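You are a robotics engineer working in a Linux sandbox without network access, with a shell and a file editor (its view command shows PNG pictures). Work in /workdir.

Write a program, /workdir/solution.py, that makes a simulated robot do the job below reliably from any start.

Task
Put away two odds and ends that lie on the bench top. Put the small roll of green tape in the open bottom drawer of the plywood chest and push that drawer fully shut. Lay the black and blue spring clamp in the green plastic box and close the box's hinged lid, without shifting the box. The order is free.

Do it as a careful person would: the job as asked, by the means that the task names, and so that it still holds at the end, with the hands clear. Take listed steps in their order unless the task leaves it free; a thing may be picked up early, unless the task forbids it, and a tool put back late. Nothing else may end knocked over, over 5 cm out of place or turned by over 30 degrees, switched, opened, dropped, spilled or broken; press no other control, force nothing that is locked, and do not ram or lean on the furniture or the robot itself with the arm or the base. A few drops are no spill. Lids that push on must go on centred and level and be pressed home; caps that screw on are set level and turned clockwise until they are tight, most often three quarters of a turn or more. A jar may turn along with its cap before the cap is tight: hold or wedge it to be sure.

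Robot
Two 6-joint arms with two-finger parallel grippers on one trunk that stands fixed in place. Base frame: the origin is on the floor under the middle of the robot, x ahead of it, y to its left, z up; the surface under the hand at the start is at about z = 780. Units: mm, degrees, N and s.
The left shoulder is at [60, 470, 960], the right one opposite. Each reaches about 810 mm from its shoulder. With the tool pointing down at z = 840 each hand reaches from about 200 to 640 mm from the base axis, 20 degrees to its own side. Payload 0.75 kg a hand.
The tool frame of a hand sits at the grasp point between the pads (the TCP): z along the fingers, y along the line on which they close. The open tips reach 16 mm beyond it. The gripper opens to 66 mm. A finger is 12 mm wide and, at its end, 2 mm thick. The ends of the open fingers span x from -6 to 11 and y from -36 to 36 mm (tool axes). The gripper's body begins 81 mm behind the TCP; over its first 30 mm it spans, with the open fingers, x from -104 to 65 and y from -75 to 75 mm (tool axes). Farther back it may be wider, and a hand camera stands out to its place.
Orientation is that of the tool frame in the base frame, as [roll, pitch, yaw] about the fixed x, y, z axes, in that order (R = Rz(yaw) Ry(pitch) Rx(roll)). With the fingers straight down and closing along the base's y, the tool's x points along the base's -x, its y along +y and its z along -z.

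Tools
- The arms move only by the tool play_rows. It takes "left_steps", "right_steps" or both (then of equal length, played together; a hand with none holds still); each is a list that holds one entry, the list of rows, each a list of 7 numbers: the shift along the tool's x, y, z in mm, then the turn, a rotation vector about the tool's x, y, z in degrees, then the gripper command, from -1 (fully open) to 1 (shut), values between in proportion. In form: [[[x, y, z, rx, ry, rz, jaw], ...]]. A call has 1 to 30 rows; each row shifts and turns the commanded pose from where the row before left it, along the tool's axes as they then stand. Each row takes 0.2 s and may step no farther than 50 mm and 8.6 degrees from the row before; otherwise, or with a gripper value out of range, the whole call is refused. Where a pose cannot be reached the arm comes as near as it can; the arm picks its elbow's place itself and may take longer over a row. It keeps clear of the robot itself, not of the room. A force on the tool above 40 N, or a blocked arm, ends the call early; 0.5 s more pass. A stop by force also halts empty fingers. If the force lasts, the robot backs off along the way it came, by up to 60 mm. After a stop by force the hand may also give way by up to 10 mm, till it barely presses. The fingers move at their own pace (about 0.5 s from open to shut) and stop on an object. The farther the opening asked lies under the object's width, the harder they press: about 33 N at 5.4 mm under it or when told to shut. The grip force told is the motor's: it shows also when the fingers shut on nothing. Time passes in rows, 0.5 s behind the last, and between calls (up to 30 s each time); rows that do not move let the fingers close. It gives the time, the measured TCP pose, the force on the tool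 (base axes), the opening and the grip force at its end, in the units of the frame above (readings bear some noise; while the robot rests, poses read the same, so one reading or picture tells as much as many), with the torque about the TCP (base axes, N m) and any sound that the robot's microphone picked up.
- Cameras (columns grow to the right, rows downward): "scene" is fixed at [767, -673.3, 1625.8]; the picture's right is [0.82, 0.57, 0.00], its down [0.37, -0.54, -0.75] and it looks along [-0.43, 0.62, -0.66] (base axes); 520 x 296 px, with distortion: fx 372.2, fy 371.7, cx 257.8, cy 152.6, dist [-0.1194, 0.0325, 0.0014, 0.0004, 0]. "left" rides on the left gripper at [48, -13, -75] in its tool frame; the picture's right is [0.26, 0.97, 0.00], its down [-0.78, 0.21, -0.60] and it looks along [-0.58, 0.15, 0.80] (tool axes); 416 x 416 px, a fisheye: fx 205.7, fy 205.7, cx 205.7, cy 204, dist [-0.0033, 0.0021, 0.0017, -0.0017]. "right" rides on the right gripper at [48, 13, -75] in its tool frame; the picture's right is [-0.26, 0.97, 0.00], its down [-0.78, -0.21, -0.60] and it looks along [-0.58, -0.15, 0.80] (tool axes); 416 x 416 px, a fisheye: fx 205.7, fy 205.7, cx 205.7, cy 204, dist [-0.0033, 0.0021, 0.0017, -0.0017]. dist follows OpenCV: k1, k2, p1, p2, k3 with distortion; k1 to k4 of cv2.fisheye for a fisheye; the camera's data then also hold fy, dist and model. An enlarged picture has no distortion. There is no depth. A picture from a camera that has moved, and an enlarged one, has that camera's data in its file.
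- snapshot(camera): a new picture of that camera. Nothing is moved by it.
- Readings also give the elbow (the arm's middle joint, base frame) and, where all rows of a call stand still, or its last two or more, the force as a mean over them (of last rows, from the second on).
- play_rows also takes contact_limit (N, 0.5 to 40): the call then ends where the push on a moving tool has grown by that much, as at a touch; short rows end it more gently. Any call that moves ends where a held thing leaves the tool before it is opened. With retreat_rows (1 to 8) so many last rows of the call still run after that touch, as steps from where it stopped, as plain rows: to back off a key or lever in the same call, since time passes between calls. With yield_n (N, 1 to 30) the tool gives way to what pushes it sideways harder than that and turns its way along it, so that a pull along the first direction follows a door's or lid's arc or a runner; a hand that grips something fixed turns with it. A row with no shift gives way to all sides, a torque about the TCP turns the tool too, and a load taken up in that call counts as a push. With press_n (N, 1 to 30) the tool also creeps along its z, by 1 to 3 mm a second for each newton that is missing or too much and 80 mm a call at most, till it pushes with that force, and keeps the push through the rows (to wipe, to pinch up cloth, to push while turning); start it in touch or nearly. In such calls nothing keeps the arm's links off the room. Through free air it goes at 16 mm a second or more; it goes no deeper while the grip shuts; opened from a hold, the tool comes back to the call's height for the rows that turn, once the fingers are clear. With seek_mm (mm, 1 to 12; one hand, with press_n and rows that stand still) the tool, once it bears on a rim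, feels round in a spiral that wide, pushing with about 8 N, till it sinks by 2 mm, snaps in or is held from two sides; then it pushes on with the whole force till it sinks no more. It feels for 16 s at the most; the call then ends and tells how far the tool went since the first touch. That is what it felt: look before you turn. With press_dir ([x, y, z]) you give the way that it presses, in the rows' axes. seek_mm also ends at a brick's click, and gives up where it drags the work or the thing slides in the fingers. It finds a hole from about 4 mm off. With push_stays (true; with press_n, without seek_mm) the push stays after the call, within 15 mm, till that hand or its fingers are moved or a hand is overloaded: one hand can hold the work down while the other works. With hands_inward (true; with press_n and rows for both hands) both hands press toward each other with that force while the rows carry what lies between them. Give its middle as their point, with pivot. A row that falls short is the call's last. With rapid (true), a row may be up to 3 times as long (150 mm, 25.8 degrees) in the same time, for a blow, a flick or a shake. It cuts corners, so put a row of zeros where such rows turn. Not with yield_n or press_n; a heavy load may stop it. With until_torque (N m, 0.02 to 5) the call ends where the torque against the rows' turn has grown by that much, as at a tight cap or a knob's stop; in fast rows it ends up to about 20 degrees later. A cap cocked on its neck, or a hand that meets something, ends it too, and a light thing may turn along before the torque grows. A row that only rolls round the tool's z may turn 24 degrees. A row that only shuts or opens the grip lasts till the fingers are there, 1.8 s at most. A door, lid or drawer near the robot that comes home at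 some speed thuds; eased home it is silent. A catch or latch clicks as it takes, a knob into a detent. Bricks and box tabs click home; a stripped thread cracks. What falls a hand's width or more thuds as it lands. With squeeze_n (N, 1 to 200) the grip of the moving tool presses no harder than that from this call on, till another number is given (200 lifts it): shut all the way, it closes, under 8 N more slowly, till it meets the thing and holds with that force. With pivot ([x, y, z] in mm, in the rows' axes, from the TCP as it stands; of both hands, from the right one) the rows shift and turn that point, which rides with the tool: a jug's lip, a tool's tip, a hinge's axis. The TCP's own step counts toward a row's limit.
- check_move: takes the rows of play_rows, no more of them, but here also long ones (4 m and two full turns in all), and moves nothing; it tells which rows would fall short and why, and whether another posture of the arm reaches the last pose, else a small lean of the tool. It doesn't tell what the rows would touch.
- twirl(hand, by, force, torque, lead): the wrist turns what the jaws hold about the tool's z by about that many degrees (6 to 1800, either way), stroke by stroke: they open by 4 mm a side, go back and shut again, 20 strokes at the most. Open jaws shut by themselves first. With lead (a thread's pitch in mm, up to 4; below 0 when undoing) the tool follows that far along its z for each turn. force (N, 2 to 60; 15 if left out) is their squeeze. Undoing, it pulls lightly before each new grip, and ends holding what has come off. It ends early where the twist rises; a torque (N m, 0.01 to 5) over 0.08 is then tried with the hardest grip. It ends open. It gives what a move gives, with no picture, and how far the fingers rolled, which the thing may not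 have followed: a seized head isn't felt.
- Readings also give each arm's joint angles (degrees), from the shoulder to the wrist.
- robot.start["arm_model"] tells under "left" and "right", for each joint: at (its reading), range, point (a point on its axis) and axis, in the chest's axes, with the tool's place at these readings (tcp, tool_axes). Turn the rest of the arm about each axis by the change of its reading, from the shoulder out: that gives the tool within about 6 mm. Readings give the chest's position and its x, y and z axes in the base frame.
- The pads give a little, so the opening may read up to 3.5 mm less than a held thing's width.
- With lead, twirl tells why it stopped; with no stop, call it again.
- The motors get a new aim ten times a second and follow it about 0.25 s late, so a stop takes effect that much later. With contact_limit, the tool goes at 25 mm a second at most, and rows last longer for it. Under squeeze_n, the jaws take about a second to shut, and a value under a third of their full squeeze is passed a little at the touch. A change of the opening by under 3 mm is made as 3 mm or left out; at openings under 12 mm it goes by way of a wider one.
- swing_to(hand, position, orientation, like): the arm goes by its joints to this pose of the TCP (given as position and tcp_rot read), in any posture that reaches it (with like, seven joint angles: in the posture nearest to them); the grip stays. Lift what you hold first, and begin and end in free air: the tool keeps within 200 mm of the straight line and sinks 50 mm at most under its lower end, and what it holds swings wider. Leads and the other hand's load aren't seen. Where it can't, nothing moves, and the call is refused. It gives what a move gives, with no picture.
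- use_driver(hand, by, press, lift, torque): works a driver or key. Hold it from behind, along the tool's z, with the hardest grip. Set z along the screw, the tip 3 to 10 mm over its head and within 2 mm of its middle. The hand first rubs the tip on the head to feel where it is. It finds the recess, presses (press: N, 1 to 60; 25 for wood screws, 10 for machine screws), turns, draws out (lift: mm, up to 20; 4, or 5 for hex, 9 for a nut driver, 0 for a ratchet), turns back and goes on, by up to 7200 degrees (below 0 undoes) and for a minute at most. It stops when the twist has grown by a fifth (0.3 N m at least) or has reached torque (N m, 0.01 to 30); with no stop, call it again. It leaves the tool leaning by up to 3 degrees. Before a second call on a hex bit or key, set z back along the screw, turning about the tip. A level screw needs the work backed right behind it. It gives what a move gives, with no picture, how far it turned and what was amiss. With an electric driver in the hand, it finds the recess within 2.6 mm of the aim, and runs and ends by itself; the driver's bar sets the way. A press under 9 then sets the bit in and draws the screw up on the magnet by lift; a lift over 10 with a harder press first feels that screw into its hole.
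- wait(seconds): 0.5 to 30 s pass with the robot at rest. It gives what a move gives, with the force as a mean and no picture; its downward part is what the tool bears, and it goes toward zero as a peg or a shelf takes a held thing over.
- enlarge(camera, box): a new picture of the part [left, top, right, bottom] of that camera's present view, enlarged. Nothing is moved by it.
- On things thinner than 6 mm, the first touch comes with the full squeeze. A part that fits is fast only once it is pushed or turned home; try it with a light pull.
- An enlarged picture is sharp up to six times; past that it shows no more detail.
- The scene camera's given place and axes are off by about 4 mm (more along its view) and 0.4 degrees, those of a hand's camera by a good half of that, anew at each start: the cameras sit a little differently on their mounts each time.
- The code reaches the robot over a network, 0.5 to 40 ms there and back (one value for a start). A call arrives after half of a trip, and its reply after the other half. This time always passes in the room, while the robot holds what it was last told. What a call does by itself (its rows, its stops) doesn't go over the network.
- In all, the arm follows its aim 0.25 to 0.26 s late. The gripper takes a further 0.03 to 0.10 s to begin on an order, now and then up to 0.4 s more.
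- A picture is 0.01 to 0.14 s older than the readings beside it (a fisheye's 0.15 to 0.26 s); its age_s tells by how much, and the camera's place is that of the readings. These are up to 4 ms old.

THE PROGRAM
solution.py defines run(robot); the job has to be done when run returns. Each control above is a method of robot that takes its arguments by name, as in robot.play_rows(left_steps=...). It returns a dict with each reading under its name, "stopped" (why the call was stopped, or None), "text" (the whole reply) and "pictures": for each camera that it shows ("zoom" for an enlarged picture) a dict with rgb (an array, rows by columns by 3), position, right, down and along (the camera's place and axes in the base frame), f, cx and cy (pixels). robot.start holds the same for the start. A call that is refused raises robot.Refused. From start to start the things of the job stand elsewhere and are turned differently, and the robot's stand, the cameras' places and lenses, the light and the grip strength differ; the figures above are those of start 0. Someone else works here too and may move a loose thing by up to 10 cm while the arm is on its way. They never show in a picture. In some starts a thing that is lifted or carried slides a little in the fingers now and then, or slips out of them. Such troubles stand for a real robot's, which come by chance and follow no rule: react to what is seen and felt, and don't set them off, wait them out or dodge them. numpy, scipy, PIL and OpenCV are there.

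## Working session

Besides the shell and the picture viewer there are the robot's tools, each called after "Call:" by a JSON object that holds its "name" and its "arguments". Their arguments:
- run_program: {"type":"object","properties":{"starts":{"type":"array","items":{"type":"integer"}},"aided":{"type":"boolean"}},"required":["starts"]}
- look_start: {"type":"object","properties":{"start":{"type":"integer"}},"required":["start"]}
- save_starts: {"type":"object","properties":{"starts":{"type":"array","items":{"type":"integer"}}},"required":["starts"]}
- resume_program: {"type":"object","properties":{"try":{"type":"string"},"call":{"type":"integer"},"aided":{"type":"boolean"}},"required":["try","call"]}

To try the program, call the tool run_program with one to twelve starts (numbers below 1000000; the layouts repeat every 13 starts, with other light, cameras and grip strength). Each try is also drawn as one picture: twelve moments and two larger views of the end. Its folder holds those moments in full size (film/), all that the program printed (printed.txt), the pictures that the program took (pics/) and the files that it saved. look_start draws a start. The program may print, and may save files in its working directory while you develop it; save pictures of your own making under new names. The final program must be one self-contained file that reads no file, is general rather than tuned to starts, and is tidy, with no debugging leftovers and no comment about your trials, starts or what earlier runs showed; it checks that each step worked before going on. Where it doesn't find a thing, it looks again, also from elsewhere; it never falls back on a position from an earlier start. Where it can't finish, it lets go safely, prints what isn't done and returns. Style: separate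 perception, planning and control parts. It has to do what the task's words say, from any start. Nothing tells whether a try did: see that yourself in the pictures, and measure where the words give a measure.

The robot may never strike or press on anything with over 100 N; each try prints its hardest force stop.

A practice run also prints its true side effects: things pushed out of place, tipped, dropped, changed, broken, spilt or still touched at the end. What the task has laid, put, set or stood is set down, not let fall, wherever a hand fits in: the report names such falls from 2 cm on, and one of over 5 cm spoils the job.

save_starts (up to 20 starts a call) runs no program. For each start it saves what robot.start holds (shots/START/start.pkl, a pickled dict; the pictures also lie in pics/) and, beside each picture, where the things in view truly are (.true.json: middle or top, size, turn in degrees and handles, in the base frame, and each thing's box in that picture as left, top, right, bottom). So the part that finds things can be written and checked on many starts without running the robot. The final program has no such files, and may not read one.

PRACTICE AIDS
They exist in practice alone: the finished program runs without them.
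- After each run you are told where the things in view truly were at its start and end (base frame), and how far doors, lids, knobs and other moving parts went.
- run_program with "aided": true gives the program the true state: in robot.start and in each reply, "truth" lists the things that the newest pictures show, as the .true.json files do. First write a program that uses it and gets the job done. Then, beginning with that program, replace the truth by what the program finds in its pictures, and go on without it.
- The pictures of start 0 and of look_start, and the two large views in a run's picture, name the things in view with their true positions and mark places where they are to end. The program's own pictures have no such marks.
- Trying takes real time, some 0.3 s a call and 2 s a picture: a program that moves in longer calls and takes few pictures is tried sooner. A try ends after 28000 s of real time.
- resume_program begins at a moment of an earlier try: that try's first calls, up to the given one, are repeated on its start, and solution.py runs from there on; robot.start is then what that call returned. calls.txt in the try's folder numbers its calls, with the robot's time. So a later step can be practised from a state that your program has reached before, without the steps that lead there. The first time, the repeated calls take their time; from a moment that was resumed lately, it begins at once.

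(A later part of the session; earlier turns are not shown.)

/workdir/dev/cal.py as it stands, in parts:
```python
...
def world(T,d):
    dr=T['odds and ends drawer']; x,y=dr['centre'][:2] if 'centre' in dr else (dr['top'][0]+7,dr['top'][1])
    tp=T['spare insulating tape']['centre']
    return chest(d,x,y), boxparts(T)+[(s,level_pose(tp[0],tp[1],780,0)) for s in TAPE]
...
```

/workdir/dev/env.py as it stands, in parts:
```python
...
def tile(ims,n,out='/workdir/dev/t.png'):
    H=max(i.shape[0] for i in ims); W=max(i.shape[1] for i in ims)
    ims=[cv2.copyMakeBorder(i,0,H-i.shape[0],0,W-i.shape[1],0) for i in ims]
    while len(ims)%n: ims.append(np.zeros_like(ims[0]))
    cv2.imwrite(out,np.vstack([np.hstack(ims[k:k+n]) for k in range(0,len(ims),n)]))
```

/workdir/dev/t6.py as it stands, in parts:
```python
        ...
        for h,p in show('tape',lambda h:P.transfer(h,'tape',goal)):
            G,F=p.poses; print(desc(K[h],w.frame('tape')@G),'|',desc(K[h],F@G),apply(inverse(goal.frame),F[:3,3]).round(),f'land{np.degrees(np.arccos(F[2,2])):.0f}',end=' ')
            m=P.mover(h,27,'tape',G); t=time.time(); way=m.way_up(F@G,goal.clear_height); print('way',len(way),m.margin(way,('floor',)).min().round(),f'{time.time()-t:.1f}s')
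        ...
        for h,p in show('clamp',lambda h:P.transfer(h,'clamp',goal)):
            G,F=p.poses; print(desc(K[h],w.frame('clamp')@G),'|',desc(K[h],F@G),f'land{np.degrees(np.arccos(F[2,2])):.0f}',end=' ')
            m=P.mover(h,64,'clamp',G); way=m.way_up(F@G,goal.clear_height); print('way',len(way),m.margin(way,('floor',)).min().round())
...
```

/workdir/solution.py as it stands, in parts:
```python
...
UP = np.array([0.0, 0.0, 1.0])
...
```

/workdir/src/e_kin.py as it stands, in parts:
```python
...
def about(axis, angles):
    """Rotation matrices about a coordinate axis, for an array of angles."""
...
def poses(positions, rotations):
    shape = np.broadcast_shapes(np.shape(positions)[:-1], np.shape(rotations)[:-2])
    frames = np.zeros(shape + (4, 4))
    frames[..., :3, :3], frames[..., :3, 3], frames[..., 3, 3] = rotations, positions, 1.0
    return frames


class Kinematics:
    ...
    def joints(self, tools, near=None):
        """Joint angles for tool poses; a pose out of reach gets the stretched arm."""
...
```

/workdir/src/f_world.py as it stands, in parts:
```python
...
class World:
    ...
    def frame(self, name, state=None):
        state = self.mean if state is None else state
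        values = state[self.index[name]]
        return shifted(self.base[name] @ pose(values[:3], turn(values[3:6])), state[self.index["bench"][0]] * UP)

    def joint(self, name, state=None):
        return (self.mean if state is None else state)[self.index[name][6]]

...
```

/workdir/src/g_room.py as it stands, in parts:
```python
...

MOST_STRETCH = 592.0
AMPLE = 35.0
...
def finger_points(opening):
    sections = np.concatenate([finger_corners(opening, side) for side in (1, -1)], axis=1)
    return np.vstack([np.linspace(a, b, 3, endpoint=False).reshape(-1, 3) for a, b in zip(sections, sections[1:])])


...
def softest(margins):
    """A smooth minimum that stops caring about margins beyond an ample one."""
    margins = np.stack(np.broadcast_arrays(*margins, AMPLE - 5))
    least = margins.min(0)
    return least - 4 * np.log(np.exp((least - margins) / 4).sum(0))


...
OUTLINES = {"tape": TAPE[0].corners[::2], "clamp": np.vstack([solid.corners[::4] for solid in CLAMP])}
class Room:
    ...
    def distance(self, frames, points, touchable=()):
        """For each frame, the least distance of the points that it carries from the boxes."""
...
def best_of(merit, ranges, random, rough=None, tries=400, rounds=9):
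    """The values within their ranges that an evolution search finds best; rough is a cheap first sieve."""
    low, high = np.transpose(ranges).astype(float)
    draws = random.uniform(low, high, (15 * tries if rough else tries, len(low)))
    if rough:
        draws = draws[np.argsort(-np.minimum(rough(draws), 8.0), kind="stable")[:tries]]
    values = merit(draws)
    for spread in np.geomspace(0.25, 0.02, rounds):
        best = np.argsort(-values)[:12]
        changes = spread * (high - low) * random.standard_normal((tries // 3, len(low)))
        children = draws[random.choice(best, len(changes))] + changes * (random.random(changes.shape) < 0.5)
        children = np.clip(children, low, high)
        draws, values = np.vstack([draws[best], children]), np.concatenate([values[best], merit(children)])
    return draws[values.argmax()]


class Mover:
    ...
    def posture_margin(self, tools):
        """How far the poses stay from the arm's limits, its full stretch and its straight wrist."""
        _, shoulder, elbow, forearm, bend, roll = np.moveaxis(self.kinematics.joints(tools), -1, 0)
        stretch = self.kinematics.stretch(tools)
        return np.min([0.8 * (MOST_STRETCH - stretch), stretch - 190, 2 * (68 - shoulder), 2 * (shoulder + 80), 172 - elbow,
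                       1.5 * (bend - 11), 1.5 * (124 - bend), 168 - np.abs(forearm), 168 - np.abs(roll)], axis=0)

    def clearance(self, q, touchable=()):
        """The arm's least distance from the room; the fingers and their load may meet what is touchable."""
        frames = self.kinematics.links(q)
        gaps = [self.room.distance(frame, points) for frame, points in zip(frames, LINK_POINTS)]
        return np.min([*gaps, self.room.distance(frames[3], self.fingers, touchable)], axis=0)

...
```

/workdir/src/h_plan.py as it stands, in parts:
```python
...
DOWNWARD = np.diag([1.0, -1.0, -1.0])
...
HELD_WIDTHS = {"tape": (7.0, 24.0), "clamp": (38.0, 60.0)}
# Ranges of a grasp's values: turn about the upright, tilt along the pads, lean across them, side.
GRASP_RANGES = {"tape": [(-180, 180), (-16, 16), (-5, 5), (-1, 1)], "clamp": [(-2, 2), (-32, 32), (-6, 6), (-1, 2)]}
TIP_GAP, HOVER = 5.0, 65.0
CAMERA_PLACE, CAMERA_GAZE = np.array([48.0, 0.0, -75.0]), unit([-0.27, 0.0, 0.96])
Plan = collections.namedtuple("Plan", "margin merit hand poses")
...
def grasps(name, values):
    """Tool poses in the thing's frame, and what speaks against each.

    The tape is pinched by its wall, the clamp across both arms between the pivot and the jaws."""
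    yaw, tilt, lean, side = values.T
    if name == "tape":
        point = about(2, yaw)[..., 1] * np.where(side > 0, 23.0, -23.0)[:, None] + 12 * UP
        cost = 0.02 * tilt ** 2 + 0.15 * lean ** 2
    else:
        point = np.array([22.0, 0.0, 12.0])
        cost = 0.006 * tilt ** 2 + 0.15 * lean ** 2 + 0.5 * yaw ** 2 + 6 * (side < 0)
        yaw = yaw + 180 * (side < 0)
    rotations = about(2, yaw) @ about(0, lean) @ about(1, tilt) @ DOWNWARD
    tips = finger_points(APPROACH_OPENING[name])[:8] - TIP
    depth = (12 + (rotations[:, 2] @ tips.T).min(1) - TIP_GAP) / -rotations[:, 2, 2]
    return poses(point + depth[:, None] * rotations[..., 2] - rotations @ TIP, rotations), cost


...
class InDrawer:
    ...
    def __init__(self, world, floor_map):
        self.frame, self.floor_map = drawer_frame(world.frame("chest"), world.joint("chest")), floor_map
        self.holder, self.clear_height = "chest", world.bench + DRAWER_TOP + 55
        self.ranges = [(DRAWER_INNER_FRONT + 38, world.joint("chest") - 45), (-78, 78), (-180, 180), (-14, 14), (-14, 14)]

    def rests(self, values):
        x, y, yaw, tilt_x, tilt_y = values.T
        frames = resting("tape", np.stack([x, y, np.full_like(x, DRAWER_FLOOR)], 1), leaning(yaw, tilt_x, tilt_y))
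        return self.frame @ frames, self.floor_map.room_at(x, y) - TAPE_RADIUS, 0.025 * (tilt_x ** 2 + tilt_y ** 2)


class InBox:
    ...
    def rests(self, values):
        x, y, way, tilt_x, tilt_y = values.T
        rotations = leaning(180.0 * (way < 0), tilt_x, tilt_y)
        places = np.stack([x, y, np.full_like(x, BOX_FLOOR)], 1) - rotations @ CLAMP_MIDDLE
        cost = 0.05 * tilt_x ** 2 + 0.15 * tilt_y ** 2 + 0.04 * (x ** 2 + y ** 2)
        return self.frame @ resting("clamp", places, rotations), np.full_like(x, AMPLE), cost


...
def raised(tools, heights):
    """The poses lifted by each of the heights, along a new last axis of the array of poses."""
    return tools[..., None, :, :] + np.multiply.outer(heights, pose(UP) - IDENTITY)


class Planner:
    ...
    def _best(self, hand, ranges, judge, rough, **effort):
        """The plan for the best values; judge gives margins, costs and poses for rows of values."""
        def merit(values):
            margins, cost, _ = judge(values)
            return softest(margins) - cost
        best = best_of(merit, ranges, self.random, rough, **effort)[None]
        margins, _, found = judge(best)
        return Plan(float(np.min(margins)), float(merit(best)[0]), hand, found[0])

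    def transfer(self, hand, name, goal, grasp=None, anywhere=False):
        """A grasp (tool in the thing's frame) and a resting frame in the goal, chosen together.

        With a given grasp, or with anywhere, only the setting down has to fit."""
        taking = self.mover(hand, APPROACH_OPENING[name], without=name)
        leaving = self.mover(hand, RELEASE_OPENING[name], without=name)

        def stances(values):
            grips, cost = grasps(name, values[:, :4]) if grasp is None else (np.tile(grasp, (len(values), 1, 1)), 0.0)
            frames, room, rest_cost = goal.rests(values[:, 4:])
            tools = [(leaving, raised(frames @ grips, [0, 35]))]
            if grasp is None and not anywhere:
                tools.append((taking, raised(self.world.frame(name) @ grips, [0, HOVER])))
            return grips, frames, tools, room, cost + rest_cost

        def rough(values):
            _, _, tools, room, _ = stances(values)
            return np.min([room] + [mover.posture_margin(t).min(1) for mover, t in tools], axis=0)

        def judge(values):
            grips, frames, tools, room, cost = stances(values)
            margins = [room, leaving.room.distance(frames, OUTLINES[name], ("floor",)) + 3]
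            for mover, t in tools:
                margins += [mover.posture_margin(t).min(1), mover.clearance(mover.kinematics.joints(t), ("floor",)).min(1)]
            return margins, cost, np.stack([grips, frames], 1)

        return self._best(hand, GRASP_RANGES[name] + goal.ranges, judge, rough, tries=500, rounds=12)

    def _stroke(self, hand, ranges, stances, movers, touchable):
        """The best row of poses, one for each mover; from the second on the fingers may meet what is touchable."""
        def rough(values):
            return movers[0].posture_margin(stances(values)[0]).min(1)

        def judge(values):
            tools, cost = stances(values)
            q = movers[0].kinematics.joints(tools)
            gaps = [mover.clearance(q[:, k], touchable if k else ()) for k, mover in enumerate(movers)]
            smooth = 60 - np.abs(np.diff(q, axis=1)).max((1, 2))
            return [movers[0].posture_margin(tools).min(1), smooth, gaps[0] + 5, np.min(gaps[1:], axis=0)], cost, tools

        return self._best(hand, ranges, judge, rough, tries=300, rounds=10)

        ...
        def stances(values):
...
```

```bash
cd /workdir; python - <<'E'
p='src/h_plan.py'; s=open(p).read()
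s=s.replace('''# Ranges of a grasp's values: turn about the upright, tilt along the pads, lean across them, side.
GRASP_RANGES = {"tape": [(-180, 180), (-16, 16), (-5, 5), (-1, 1)], "clamp": [(-2, 2), (-32, 32), (-6, 6), (-1, 2)]}''',
'''# Ranges of a grasp's values: where round the thing, tilt along the pads, lean across them, side.
GRASP_RANGES = {"tape": [(-180, 180), (-18, 18), (-6, 6), (-1, 1)], "clamp": [(0, 0), (-32, 32), (-6, 6), (-1, 2)]}''')
a=s.index('    yaw, tilt, lean, side = values.T'); b=s.index('    tips = finger_points(APPROACH')
s=s[:a]+'''    tilt, lean, side = values.T
    if name == "tape":
        point, yaw = np.outer(np.where(side > 0, 23, -23), [0, 1, 0]) + 12 * UP, 0.0
        cost = 0.012 * tilt ** 2 + 0.1 * lean ** 2
    else:
        point, yaw = np.array([22.0, 0.0, 12.0]), 180.0 * (side < 0)
        cost = 0.005 * tilt ** 2 + 0.12 * lean ** 2 + 6 * (side < 0)
    rotations = about(2, yaw) @ about(0, lean) @ about(1, tilt) @ DOWNWARD
'''+s[b:]
s=s.replace('(-180, 180), (-14, 14), (-14, 14)]','(-180, 180), (-18, 18), (-18, 18)]').replace('0.025 * (tilt_x ** 2 + tilt_y ** 2)','0.012 * (tilt_x ** 2 + tilt_y ** 2)')
a=s.index('        def stances(values):\n            grips, cost'); b=s.index('    def _stroke')
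s=s[:a]+'''        def stances(values):
            grips, cost = grasps(name, values[:, 1:4]) if grasp is None else (np.tile(grasp, (len(values), 1, 1)), 0.0)
            frames, room, rest_cost = goal.rests(values[:, 4:])
            takes = self.world.frame(name) @ poses(np.zeros(3), about(2, values[:, 0])) @ grips
            tools = [(leaving, raised(frames @ grips, [0, 35]))]
            if grasp is None and not anywhere:
                tools.append((taking, raised(takes, [0, HOVER])))
            return np.stack([takes, grips, frames], 1), tools, room, cost + rest_cost

        def rough(values):
            _, tools, room, _ = stances(values)
            return np.min([room] + [mover.posture_margin(t).min(1) for mover, t in tools], axis=0)

        def judge(values):
            found, tools, room, cost = stances(values)
            margins = [room, leaving.room.distance(found[:, 2], OUTLINES[name], ("floor",)) + 3]
            for mover, t in tools:
                margins += [mover.posture_margin(t).min(1), mover.clearance(mover.kinematics.joints(t), ("floor",)).min(1)]
            return margins, cost, found

        return self._best(hand, GRASP_RANGES[name] + goal.ranges, judge, rough, tries=1200, rounds=14)

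'''+s[b:]
s=s.replace('''"""A grasp (tool in the thing's frame) and a resting frame in the goal, chosen together.''','''"""The tool's pose for taking a thing, that pose in the thing's frame, and a resting frame in the goal.''')
open(p,'w').write(s)
p='src/g_room.py'; s=open(p).read()
s=s.replace('MOST_STRETCH = 592.0','MOST_STRETCH = 591.0').replace('0.8 * (MOST_STRETCH - stretch)','1.2 * (MOST_STRETCH - stretch)')
s=s.replace('''        best = np.argsort(-values)[:12]
        changes = spread * (high - low) * random.standard_normal((tries // 3, len(low)))
        children = draws[random.choice(best, len(changes))] + changes * (random.random(changes.shape) < 0.5)
''','''        best = np.argsort(-values)[:10 + tries // 100]
        parents, a, b = draws[random.choice(best, (3, tries // 3))]
        changes = spread * (high - low) * random.standard_normal(parents.shape) * (random.random(parents.shape) < 0.4)
        children = parents + np.where(random.random((len(parents), 1)) < 0.7, changes, 0.7 * (a - b) + 0.2 * changes)
''')
open(p,'w').write(s)
p='dev/t6.py'; s=open(p).read()
s=s.replace("G,F=p.poses","T,G,F=p.poses").replace("w.frame('tape')@G","T").replace("w.frame('clamp')@G","T").replace('y+45','y+25').replace('lambda x,y:y+25','lambda x,y:y*0+np.minimum(y+45,np.hypot(x-175,y+25)-10)')
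open(p,'w').write(s)
E
cd dev; export OMP_NUM_THREADS=1; python t6.py tdcl 0 1 2 3 4 5 6 > /tmp/a & python t6.py tdcl 7 8 9 10 11 12 > /tmp/b; wait; cat /tmp/a /tmp/b | sed 's/array//g; s/\. / /g; s/\.\]/]/g; s/  */ /g'
```

```text
start 0 {'chest': ([754., 100]), 'box': ([382., -88]), 'tape': ([330., 228]), 'clamp': ([341., 108])}
 tape l margin 7 merit -0 1.8s tilt14 d379 q[-34 22 114 -12 54 137] | tilt30 d578 q[-33 56 46 3 48 -29] [147 29 32] land17 way 15 7.0 0.1s
 drawer l margin 32 merit 23 0.4s [-16 102 183] tilt90 d330 q[ -55 22 125 121 72 -121] | tilt87 d543 q[ -28 51 64 130 32 -111]
 clamp l margin 9 merit 3 1.2s tilt23 d432 q[-65 31 100 30 50 -97] | tilt23 d577 q[-52 57 47 -20 62 76] land5 way 7 9.0
 clamp r margin 11 merit 2 1.2s tilt25 d573 q[ 72 57 49 -23 60 70] | tilt23 d392 q[ 48 23 111 8 24 -20] land6 way 6 11.0
 lid l margin -6 merit -23 0.4s tilt53 d589 q[-52 57 38 7 32 130] | tilt22 d531 q[-63 40 69 2 49 133]
 lid r margin 26 merit 19 0.4s tilt35 d556 q[ 20 42 58 34 89 -46] | tilt3 d502 q[ 56 33 79 -3 66 -15]
start 1 {'chest': ([754., 100]), 'box': ([ 370., -125]), 'tape': ([314., 324]), 'clamp': ([310., 157])}
 tape l margin 4 merit -2 1.6s tilt10 d274 q[ -37 8 138 16 36 -108] | tilt23 d581 q[-33 57 45 5 55 -33] [127 -4 31] land15 way 16 4.0 0.1s
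 drawer l margin 32 merit 23 0.4s [-16 108 179] tilt79 d325 q[-53 15 126 115 58 -74] | tilt86 d542 q[-28 51 64 127 32 -66]
 clamp l margin 4 merit -5 1.3s tilt32 d319 q[-34 19 128 -62 32 116] | tilt34 d582 q[-51 61 44 -34 61 75] land2 way 7 4.0
 clamp r margin -9 merit -16 1.8s tilt32 d583 q[ 67 62 43 8 44 159] | tilt32 d547 q[ 50 52 62 -7 98 -18] land0 way 7 6.0
 lid l margin 25 merit -7 0.4s tilt35 d496 q[-82 29 81 36 56 100] | tilt37 d565 q[-61 51 53 10 39 130]
 lid r margin 30 merit 22 0.4s tilt37 d469 q[ 84 24 90 -37 78 28] | tilt1 d487 q[ 43 30 84 -0 65 -18]
start 2 {'chest': ([804., 200]), 'box': ([386., 74]), 'tape': ([372., 418]), 'clamp': ([364., 292])}
 tape l margin 10 merit 2 1.5s tilt15 d358 q[ -16 20 119 18 49 -132] | tilt29 d576 q[-22 56 47 -3 48 -16] [143 28 31] land15 way 15 10.0 0.1s
 drawer l margin 26 merit 18 0.4s [-16 104 182] tilt85 d316 q[ -39 17 128 124 63 -112] | tilt89 d555 q[ -18 55 59 139 29 -106]
 clamp l margin 15 merit 12 1.2s tilt2 d339 q[-34 17 123 2 38 -69] | tilt5 d498 q[-54 38 81 -0 56 -84] land4 way 7 15.0
 lid l margin -5 merit -7 0.4s tilt28 d582 q[-51 48 44 -5 61 -53] | tilt0 d481 q[-50 29 86 -0 65 -45]
 lid r margin 26 merit 7 0.4s tilt32 d547 q[ 35 39 62 33 73 -93] | tilt25 d560 q[ 64 47 56 -3 52 -47]
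start 3 {'chest': ([ 754., -150]), 'box': ([ 322., -224]), 'tape': ([340., 180]), 'clamp': ([445., 45])}
 tape l margin -6 merit -18 1.7s tilt18 d464 q[ -51 35 91 14 67 -136] | tilt41 d588 q[-48 62 39 -7 38 24] [64 78 38] land23 way 15 -7.0 0.1s
 drawer r margin 17 merit 6 0.5s [ -16 -107 183] tilt28 d426 q[ 36 7 102 -24 53 66] | tilt88 d529 q[ 25 49 70 -129 38 136]
 lid r margin 29 merit 23 0.3s tilt26 d520 q[ 18 31 73 16 98 -45] | tilt1 d368 q[ 50 10 116 1 54 -2]
start 4 {'chest': ([754., 150]), 'box': ([373., -91]), 'tape': ([299., 347]), 'clamp': ([422., 208])}
 tape l margin 16 merit 10 1.5s tilt12 d291 q[ -36 11 134 20 37 -112] | tilt24 d571 q[-29 54 50 3 53 -33] [139 29 30] land13 way 16 16.0 0.1s
 drawer l margin 31 merit 25 0.4s [-16 107 180] tilt80 d317 q[-51 14 128 108 64 -84] | tilt86 d523 q[-24 47 72 135 33 -76]
 clamp l margin 12 merit 8 1.1s tilt15 d431 q[-26 30 101 -20 50 91] | tilt15 d569 q[-64 54 51 5 60 -40] land3 way 7 12.0
 lid l margin 5 merit -12 0.4s tilt43 d580 q[-83 51 45 34 54 -49] | tilt23 d537 q[-58 42 67 2 49 -11]
 lid r margin 23 merit 14 0.4s tilt37 d277 q[ 77 -10 137 -50 44 137] | tilt6 d527 q[53 38 70 -4 67 76]
start 5 {'chest': ([754., 200]), 'box': ([ 313., -182]), 'tape': ([379., 235]), 'clamp': ([389., 87])}
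 tape l margin 23 merit 17 1.6s tilt10 d356 q[-37 19 119 -7 33 31] | tilt21 d564 q[-26 51 54 10 56 -31] [145 38 32] land11 way 15 23.0 0.1s
 drawer l margin 29 merit 24 0.4s [-16 99 182] tilt80 d264 q[-42 7 140 127 57 22] | tilt83 d512 q[-20 44 76 133 30 29]
 clamp l margin 2 merit -10 1.1s tilt32 d426 q[-36 32 102 -47 39 103] | tilt34 d585 q[-60 62 42 -28 53 75] land8 way 7 2.0
 clamp r margin 8 merit 2 1.3s tilt27 d575 q[ 57 58 48 11 48 153] | tilt29 d453 q[52 34 94 -7 79 -6] land4 way 7 8.0
 lid r margin 28 merit 21 0.4s tilt33 d544 q[ 19 39 63 27 97 -43] | tilt3 d379 q[ 55 12 114 2 51 -13]
start 6 {'chest': ([754., 100]), 'box': ([374., -87]), 'tape': ([390., 301]), 'clamp': ([353., 128])}
 tape l margin -2 merit -4 1.6s tilt3 d395 q[-28 24 110 -4 47 131] | tilt10 d574 q[-32 53 48 4 70 57] [64 65 31] land9 way 15 -3.0 0.1s
 drawer l margin 32 merit 23 0.4s [-16 108 183] tilt87 d329 q[ -55 20 126 118 69 -125] | tilt87 d542 q[ -28 51 64 128 33 -112]
 clamp l margin 5 merit -6 1.1s tilt6 d480 q[-47 36 87 1 63 106] | tilt15 d582 q[-63 58 43 0 64 -90] land9 way 7 5.0
 clamp r margin 4 merit -7 1.5s tilt32 d582 q[ 68 62 43 -22 49 -125] | tilt32 d577 q[ 49 59 47 7 105 23] land1 way 7 7.0
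 lid r margin 24 merit 17 0.4s tilt30 d553 q[ 21 40 60 29 88 -97] | tilt4 d511 q[ 55 35 76 2 65 -63]
start 7 {'chest': ([754., 150]), 'box': ([ 295., -172]), 'tape': ([297., 166]), 'clamp': ([370., 18])}
 tape l margin 15 merit 10 1.6s tilt11 d422 q[ -56 28 103 13 54 -129] | tilt23 d571 q[-29 53 50 3 53 -32] [138 30 31] land13 way 15 15.0 0.1s
 drawer l margin 31 merit 25 0.4s [-16 107 183] tilt79 d306 q[-50 12 131 112 60 -94] | tilt86 d526 q[-24 48 71 130 35 -78]
 clamp l margin -1 merit -9 1.6s tilt32 d468 q[-61 38 90 36 29 117] | tilt35 d590 q[ -69 64 38 -7 44 -169] land3 way 7 -1.0
 clamp r margin 6 merit -1 1.5s tilt27 d574 q[ 65 58 48 -28 75 -80] | tilt28 d421 q[ 60 30 103 -22 68 -31] land2 way 7 7.0
 lid l margin 17 merit -10 0.4s tilt46 d573 q[-44 50 49 -45 63 -40] | tilt26 d567 q[-74 50 53 4 51 -98]
 lid r margin 21 merit 17 0.3s tilt29 d568 q[ 28 44 52 23 102 -77] | tilt2 d363 q[ 58 9 118 -3 53 -44]
start 8 {'chest': ([754., 100]), 'box': ([ 360., -373]), 'tape': ([322., 95]), 'clamp': ([ 260., -100])}
 tape l margin -1 merit -2 1.4s tilt2 d432 q[-55 29 100 -3 49 85] | tilt7 d577 q[-31 55 47 -1 72 59] [103 63 29] land5 way 16 -2.0 0.1s
 tape r margin -6 merit -20 1.7s tilt18 d551 q[ 65 51 60 -7 51 -152] | tilt43 d590 q[ 49 64 38 -12 37 -147] [ 65 -16 38] land25 way 16 -7.0 0.2s
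 drawer l margin 32 merit 21 0.4s [-16 107 180] tilt65 d334 q[-49 8 124 102 40 -56] | tilt87 d544 q[-28 52 63 126 34 -67]
 clamp r margin 15 merit 12 1.3s tilt2 d401 q[ 59 25 108 1 45 -55] | tilt4 d319 q[ 12 12 128 4 36 -122] land4 way 7 15.0
 lid r margin 22 merit 18 0.4s tilt25 d559 q[ 30 41 57 -12 105 -101] | tilt1 d294 q[ 14 -3 133 0 49 -107]
start 9 {'chest': ([754., 100]), 'box': ([375., -5]), 'tape': ([450., 294]), 'clamp': ([364., 312])}
 tape l margin 1 merit -1 1.9s tilt9 d391 q[-25 24 111 10 40 -56] | tilt16 d579 q[-31 55 46 11 66 -34] [118 56 30] land8 way 15 1.0 0.1s
 drawer l margin 32 merit 23 0.4s [-16 106 183] tilt88 d328 q[ -54 21 126 119 70 -129] | tilt87 d543 q[ -28 51 64 128 33 -108]
 clamp l margin 15 merit 12 1.1s tilt2 d338 q[-23 16 123 -4 41 70] | tilt5 d541 q[-56 47 65 -5 68 -8] land4 way 7 15.0
 lid l margin 25 merit 14 0.3s tilt45 d560 q[-87 46 56 46 78 38] | tilt10 d530 q[-52 39 69 -0 62 87]
 lid r margin 29 merit 15 0.4s tilt37 d335 q[ 72 1 124 -47 36 -28] | tilt23 d532 q[ 56 41 68 -4 49 -76]
start 10 {'chest': ([754., 150]), 'box': ([410., -7]), 'tape': ([288., 370]), 'clamp': ([409., 243])}
 tape l margin 16 merit 10 1.4s tilt11 d285 q[ -29 10 135 16 40 -131] | tilt25 d571 q[-29 53 51 4 52 -30] [145 30 32] land14 way 15 16.0 0.1s
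 drawer l margin 31 merit 25 0.4s [-16 105 181] tilt76 d300 q[ -48 9 132 114 54 -115] | tilt86 d527 q[ -24 48 71 131 34 -109]
 clamp l margin 13 merit 11 1.4s tilt4 d445 q[ -36 31 97 3 55 -149] | tilt4 d568 q[-51 53 52 -4 74 33] land3 way 7 13.0
 lid l margin 29 merit 14 0.4s tilt36 d521 q[-82 34 73 38 71 -11] | tilt21 d541 q[-51 42 65 4 52 36]
 lid r margin 29 merit 14 0.4s tilt37 d466 q[ 81 24 91 -41 64 3] | tilt21 d538 q[ 50 42 66 -3 51 -43]
start 11 {'chest': ([754., 150]), 'box': ([ 379., -132]), 'tape': ([329., 359]), 'clamp': ([326., 204])}
 tape l margin 16 merit 10 1.4s tilt11 d321 q[ -29 15 127 17 42 -123] | tilt24 d571 q[-29 53 50 2 53 -32] [139 27 30] land13 way 15 16.0 0.1s
 drawer l margin 31 merit 25 0.4s [-16 107 183] tilt79 d307 q[-50 12 131 112 60 -94] | tilt86 d526 q[-24 48 71 130 35 -78]
 clamp l margin 2 merit -6 1.1s tilt20 d283 q[-44 11 136 -10 13 12] | tilt23 d585 q[-68 61 41 15 59 -46] land3 way 7 2.0
 lid l margin 26 merit -7 0.4s tilt37 d551 q[-39 41 61 -37 65 3] | tilt36 d569 q[-69 52 51 15 42 -68]
 lid r margin -2 merit -4 0.4s tilt15 d587 q[ 52 49 40 -8 79 -100] | tilt8 d450 q[ 48 24 95 -7 66 -93]
start 12 {'chest': ([804., 200]), 'box': ([ 367., -178]), 'tape': ([482., 270]), 'clamp': ([463., 97])}
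 tape l margin -2 merit -3 1.9s tilt1 d449 q[ -27 32 96 0 53 -113] | tilt3 d577 q[-20 55 47 -0 76 -20] [64 51 27] land2 way 16 -2.0 0.1s
 drawer l margin 26 merit 16 0.4s [-16 107 181] tilt56 d355 q[-33 5 120 80 33 -41] | tilt89 d553 q[-17 54 59 142 29 -77]
 clamp l margin -12 merit -35 1.3s tilt32 d459 q[ -39 37 93 -32 24 -119] | tilt40 d599 q[ -62 69 28 -20 47 -124] land11 way 7 -10.0
 lid l margin -7 merit -45 0.4s tilt23 d531 q[-74 34 69 3 54 152] | tilt41 d597 q[-65 64 31 21 49 156]
 lid r margin 30 merit 21 0.4s tilt37 d380 q[ 84 9 114 -39 70 27] | tilt1 d463 q[ 38 26 92 -0 64 -40]
```

```bash
cd /workdir; python - <<'E'
p='src/h_plan.py'; s=open(p).read()
a=s.index('        def merit(values):\n            margins, cost, _'); b=s.index('    def transfer')
s=s[:a]+'''        def merit(values):
            margins, cost, _ = judge(values)
            margin = softest(margins)
            return margin - cost - 2.5 * np.maximum(SAFE_MARGIN + 2 - margin, 0)

        plans = []
        while len(plans) < 3 and not any(plan.margin > SAFE_MARGIN or plan.margin < -15 for plan in plans):
            best = best_of(merit, ranges, self.random, rough, **effort)[None]
            margins, _, found = judge(best)
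            plans.append(Plan(float(np.min(margins)), float(merit(best)[0]), hand, found[0]))
        return max(plans, key=lambda plan: plan.merit)

'''+s[b:]
s=s.replace("TIP_GAP, HOVER = 5.0, 65.0","TIP_GAP, HOVER, SAFE_MARGIN = 5.0, 65.0, 8.0")
s=s.replace('[(DRAWER_INNER_FRONT + 38, world.joint("chest") - 45), (-78, 78),','[(DRAWER_INNER_FRONT + 60, world.joint("chest") - 60), (-70, 70),')
open(p,'w').write(s)
E
cd dev; export OMP_NUM_THREADS=1; python t6.py tl 0 1 2 6 > /tmp/a & python t6.py tl 8 9 11 12 > /tmp/b; wait; cat /tmp/a /tmp/b | sed 's/array//g; s/\. / /g; s/\.\]/]/g; s/  */ /g' | grep -v 'margin -[0-9][0-9]'
```

```text
start 0 {'chest': ([754., 100]), 'box': ([382., -88]), 'tape': ([330., 228]), 'clamp': ([341., 108])}
 tape l margin 9 merit -7 1.6s tilt9 d337 q[-43 16 124 -8 33 12] | tilt30 d576 q[-32 56 48 -6 47 -25] [141 19 34] land22 way 15 9.0 0.1s
 lid l margin -6 merit -62 1.1s tilt55 d585 q[-52 56 41 11 29 -53] | tilt22 d531 q[-62 40 69 0 49 -50]
 lid r margin 26 merit 20 0.4s tilt35 d563 q[ 20 44 55 34 90 -44] | tilt5 d505 q[ 53 33 78 5 69 -12]
start 1 {'chest': ([754., 100]), 'box': ([ 370., -125]), 'tape': ([314., 324]), 'clamp': ([310., 157])}
 tape l margin 9 merit -6 1.4s tilt14 d297 q[-20 12 133 -17 45 125] | tilt31 d576 q[-32 56 47 -5 47 -26] [140 18 30] land19 way 15 9.0 0.1s
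 lid l margin 25 merit -7 0.3s tilt32 d484 q[-80 26 85 29 47 -74] | tilt36 d571 q[-60 52 51 6 41 -33]
 lid r margin 29 merit 22 0.4s tilt35 d477 q[ 83 25 87 -35 78 26] | tilt2 d495 q[ 44 31 82 -2 67 -23]
start 2 {'chest': ([804., 200]), 'box': ([386., 74]), 'tape': ([372., 418]), 'clamp': ([364., 292])}
 tape l margin 11 merit -2 1.4s tilt11 d301 q[ -2 12 132 -17 40 107] | tilt31 d575 q[-22 55 48 -5 46 -16] [146 25 34] land21 way 15 11.0 0.1s
 lid l margin -4 merit -43 1.1s tilt28 d577 q[-53 47 47 -6 59 127] | tilt2 d481 q[-51 29 86 2 65 121]
 lid r margin 29 merit 7 0.4s tilt37 d548 q[33 41 62 38 73 -9] | tilt26 d559 q[62 47 57 3 50 33]
start 6 {'chest': ([754., 100]), 'box': ([374., -87]), 'tape': ([390., 301]), 'clamp': ([353., 128])}
 tape l margin 10 merit -7 1.4s tilt13 d389 q[-21 24 111 -10 56 133] | tilt31 d575 q[-32 56 48 -7 46 -25] [140 16 31] land19 way 15 10.0 0.1s
 lid r margin 23 merit 17 0.4s tilt28 d542 q[ 21 37 64 28 83 -99] | tilt6 d518 q[ 53 36 74 6 68 -62]
start 8 {'chest': ([754., 100]), 'box': ([ 360., -373]), 'tape': ([322., 95]), 'clamp': ([ 260., -100])}
 tape l margin 10 merit -7 1.4s tilt12 d424 q[-58 28 102 2 37 -26] | tilt30 d577 q[-32 56 47 -5 47 -26] [140 19 32] land19 way 15 10.0 0.1s
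 tape r margin -7 merit -78 4.7s tilt19 d558 q[69 52 57 -7 52 3] | tilt43 d595 q[ 47 66 33 7 37 -42] [ 86 -20 34] land25 way 15 -7.0 0.1s
 lid r margin 23 merit 18 0.3s tilt30 d558 q[ 33 41 57 -18 105 -96] | tilt3 d297 q[ 13 -2 133 3 51 -125]
start 9 {'chest': ([754., 100]), 'box': ([375., -5]), 'tape': ([450., 294]), 'clamp': ([364., 312])}
 tape l margin 10 merit -8 5.5s tilt14 d390 q[-28 24 111 4 31 -31] | tilt31 d575 q[-32 56 48 -9 46 -31] [133 11 28] land20 way 16 10.0 0.1s
 lid l margin 28 merit 15 0.4s tilt45 d559 q[-88 45 57 45 82 -51] | tilt12 d530 q[-51 39 69 -1 60 -14]
 lid r margin 29 merit 15 0.3s tilt37 d344 q[ 76 3 122 -48 39 -25] | tilt22 d534 q[ 54 41 68 3 50 -83]
start 11 {'chest': ([754., 150]), 'box': ([ 379., -132]), 'tape': ([329., 359]), 'clamp': ([326., 204])}
 tape l margin 15 merit 10 1.4s tilt10 d292 q[-15 11 134 -12 42 126] | tilt23 d571 q[-29 53 50 4 53 -32] [138 31 31] land14 way 15 15.0 0.1s
 lid l margin 24 merit -7 0.3s tilt36 d530 q[-41 36 69 -34 55 -84] | tilt35 d570 q[ -69 52 51 12 43 -140]
 lid r margin 4 merit -18 1.0s tilt36 d580 q[ 69 49 45 -35 80 87] | tilt1 d435 q[ 45 21 100 -1 60 51]
start 12 {'chest': ([804., 200]), 'box': ([ 367., -178]), 'tape': ([482., 270]), 'clamp': ([463., 97])}
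 tape l margin 9 merit -11 1.7s tilt16 d419 q[-20 28 104 -21 43 86] | tilt30 d575 q[-22 55 48 -2 46 -18] [147 28 31] land18 way 15 9.0 0.1s
 lid l margin -8 merit -89 1.0s tilt22 d529 q[ -72 33 70 -2 55 -156] | tilt41 d597 q[ -65 64 31 21 49 -162]
 lid r margin 30 merit 21 0.4s tilt37 d379 q[ 85 9 114 -39 71 26] | tilt1 d463 q[ 39 26 92 -1 63 -36]
```

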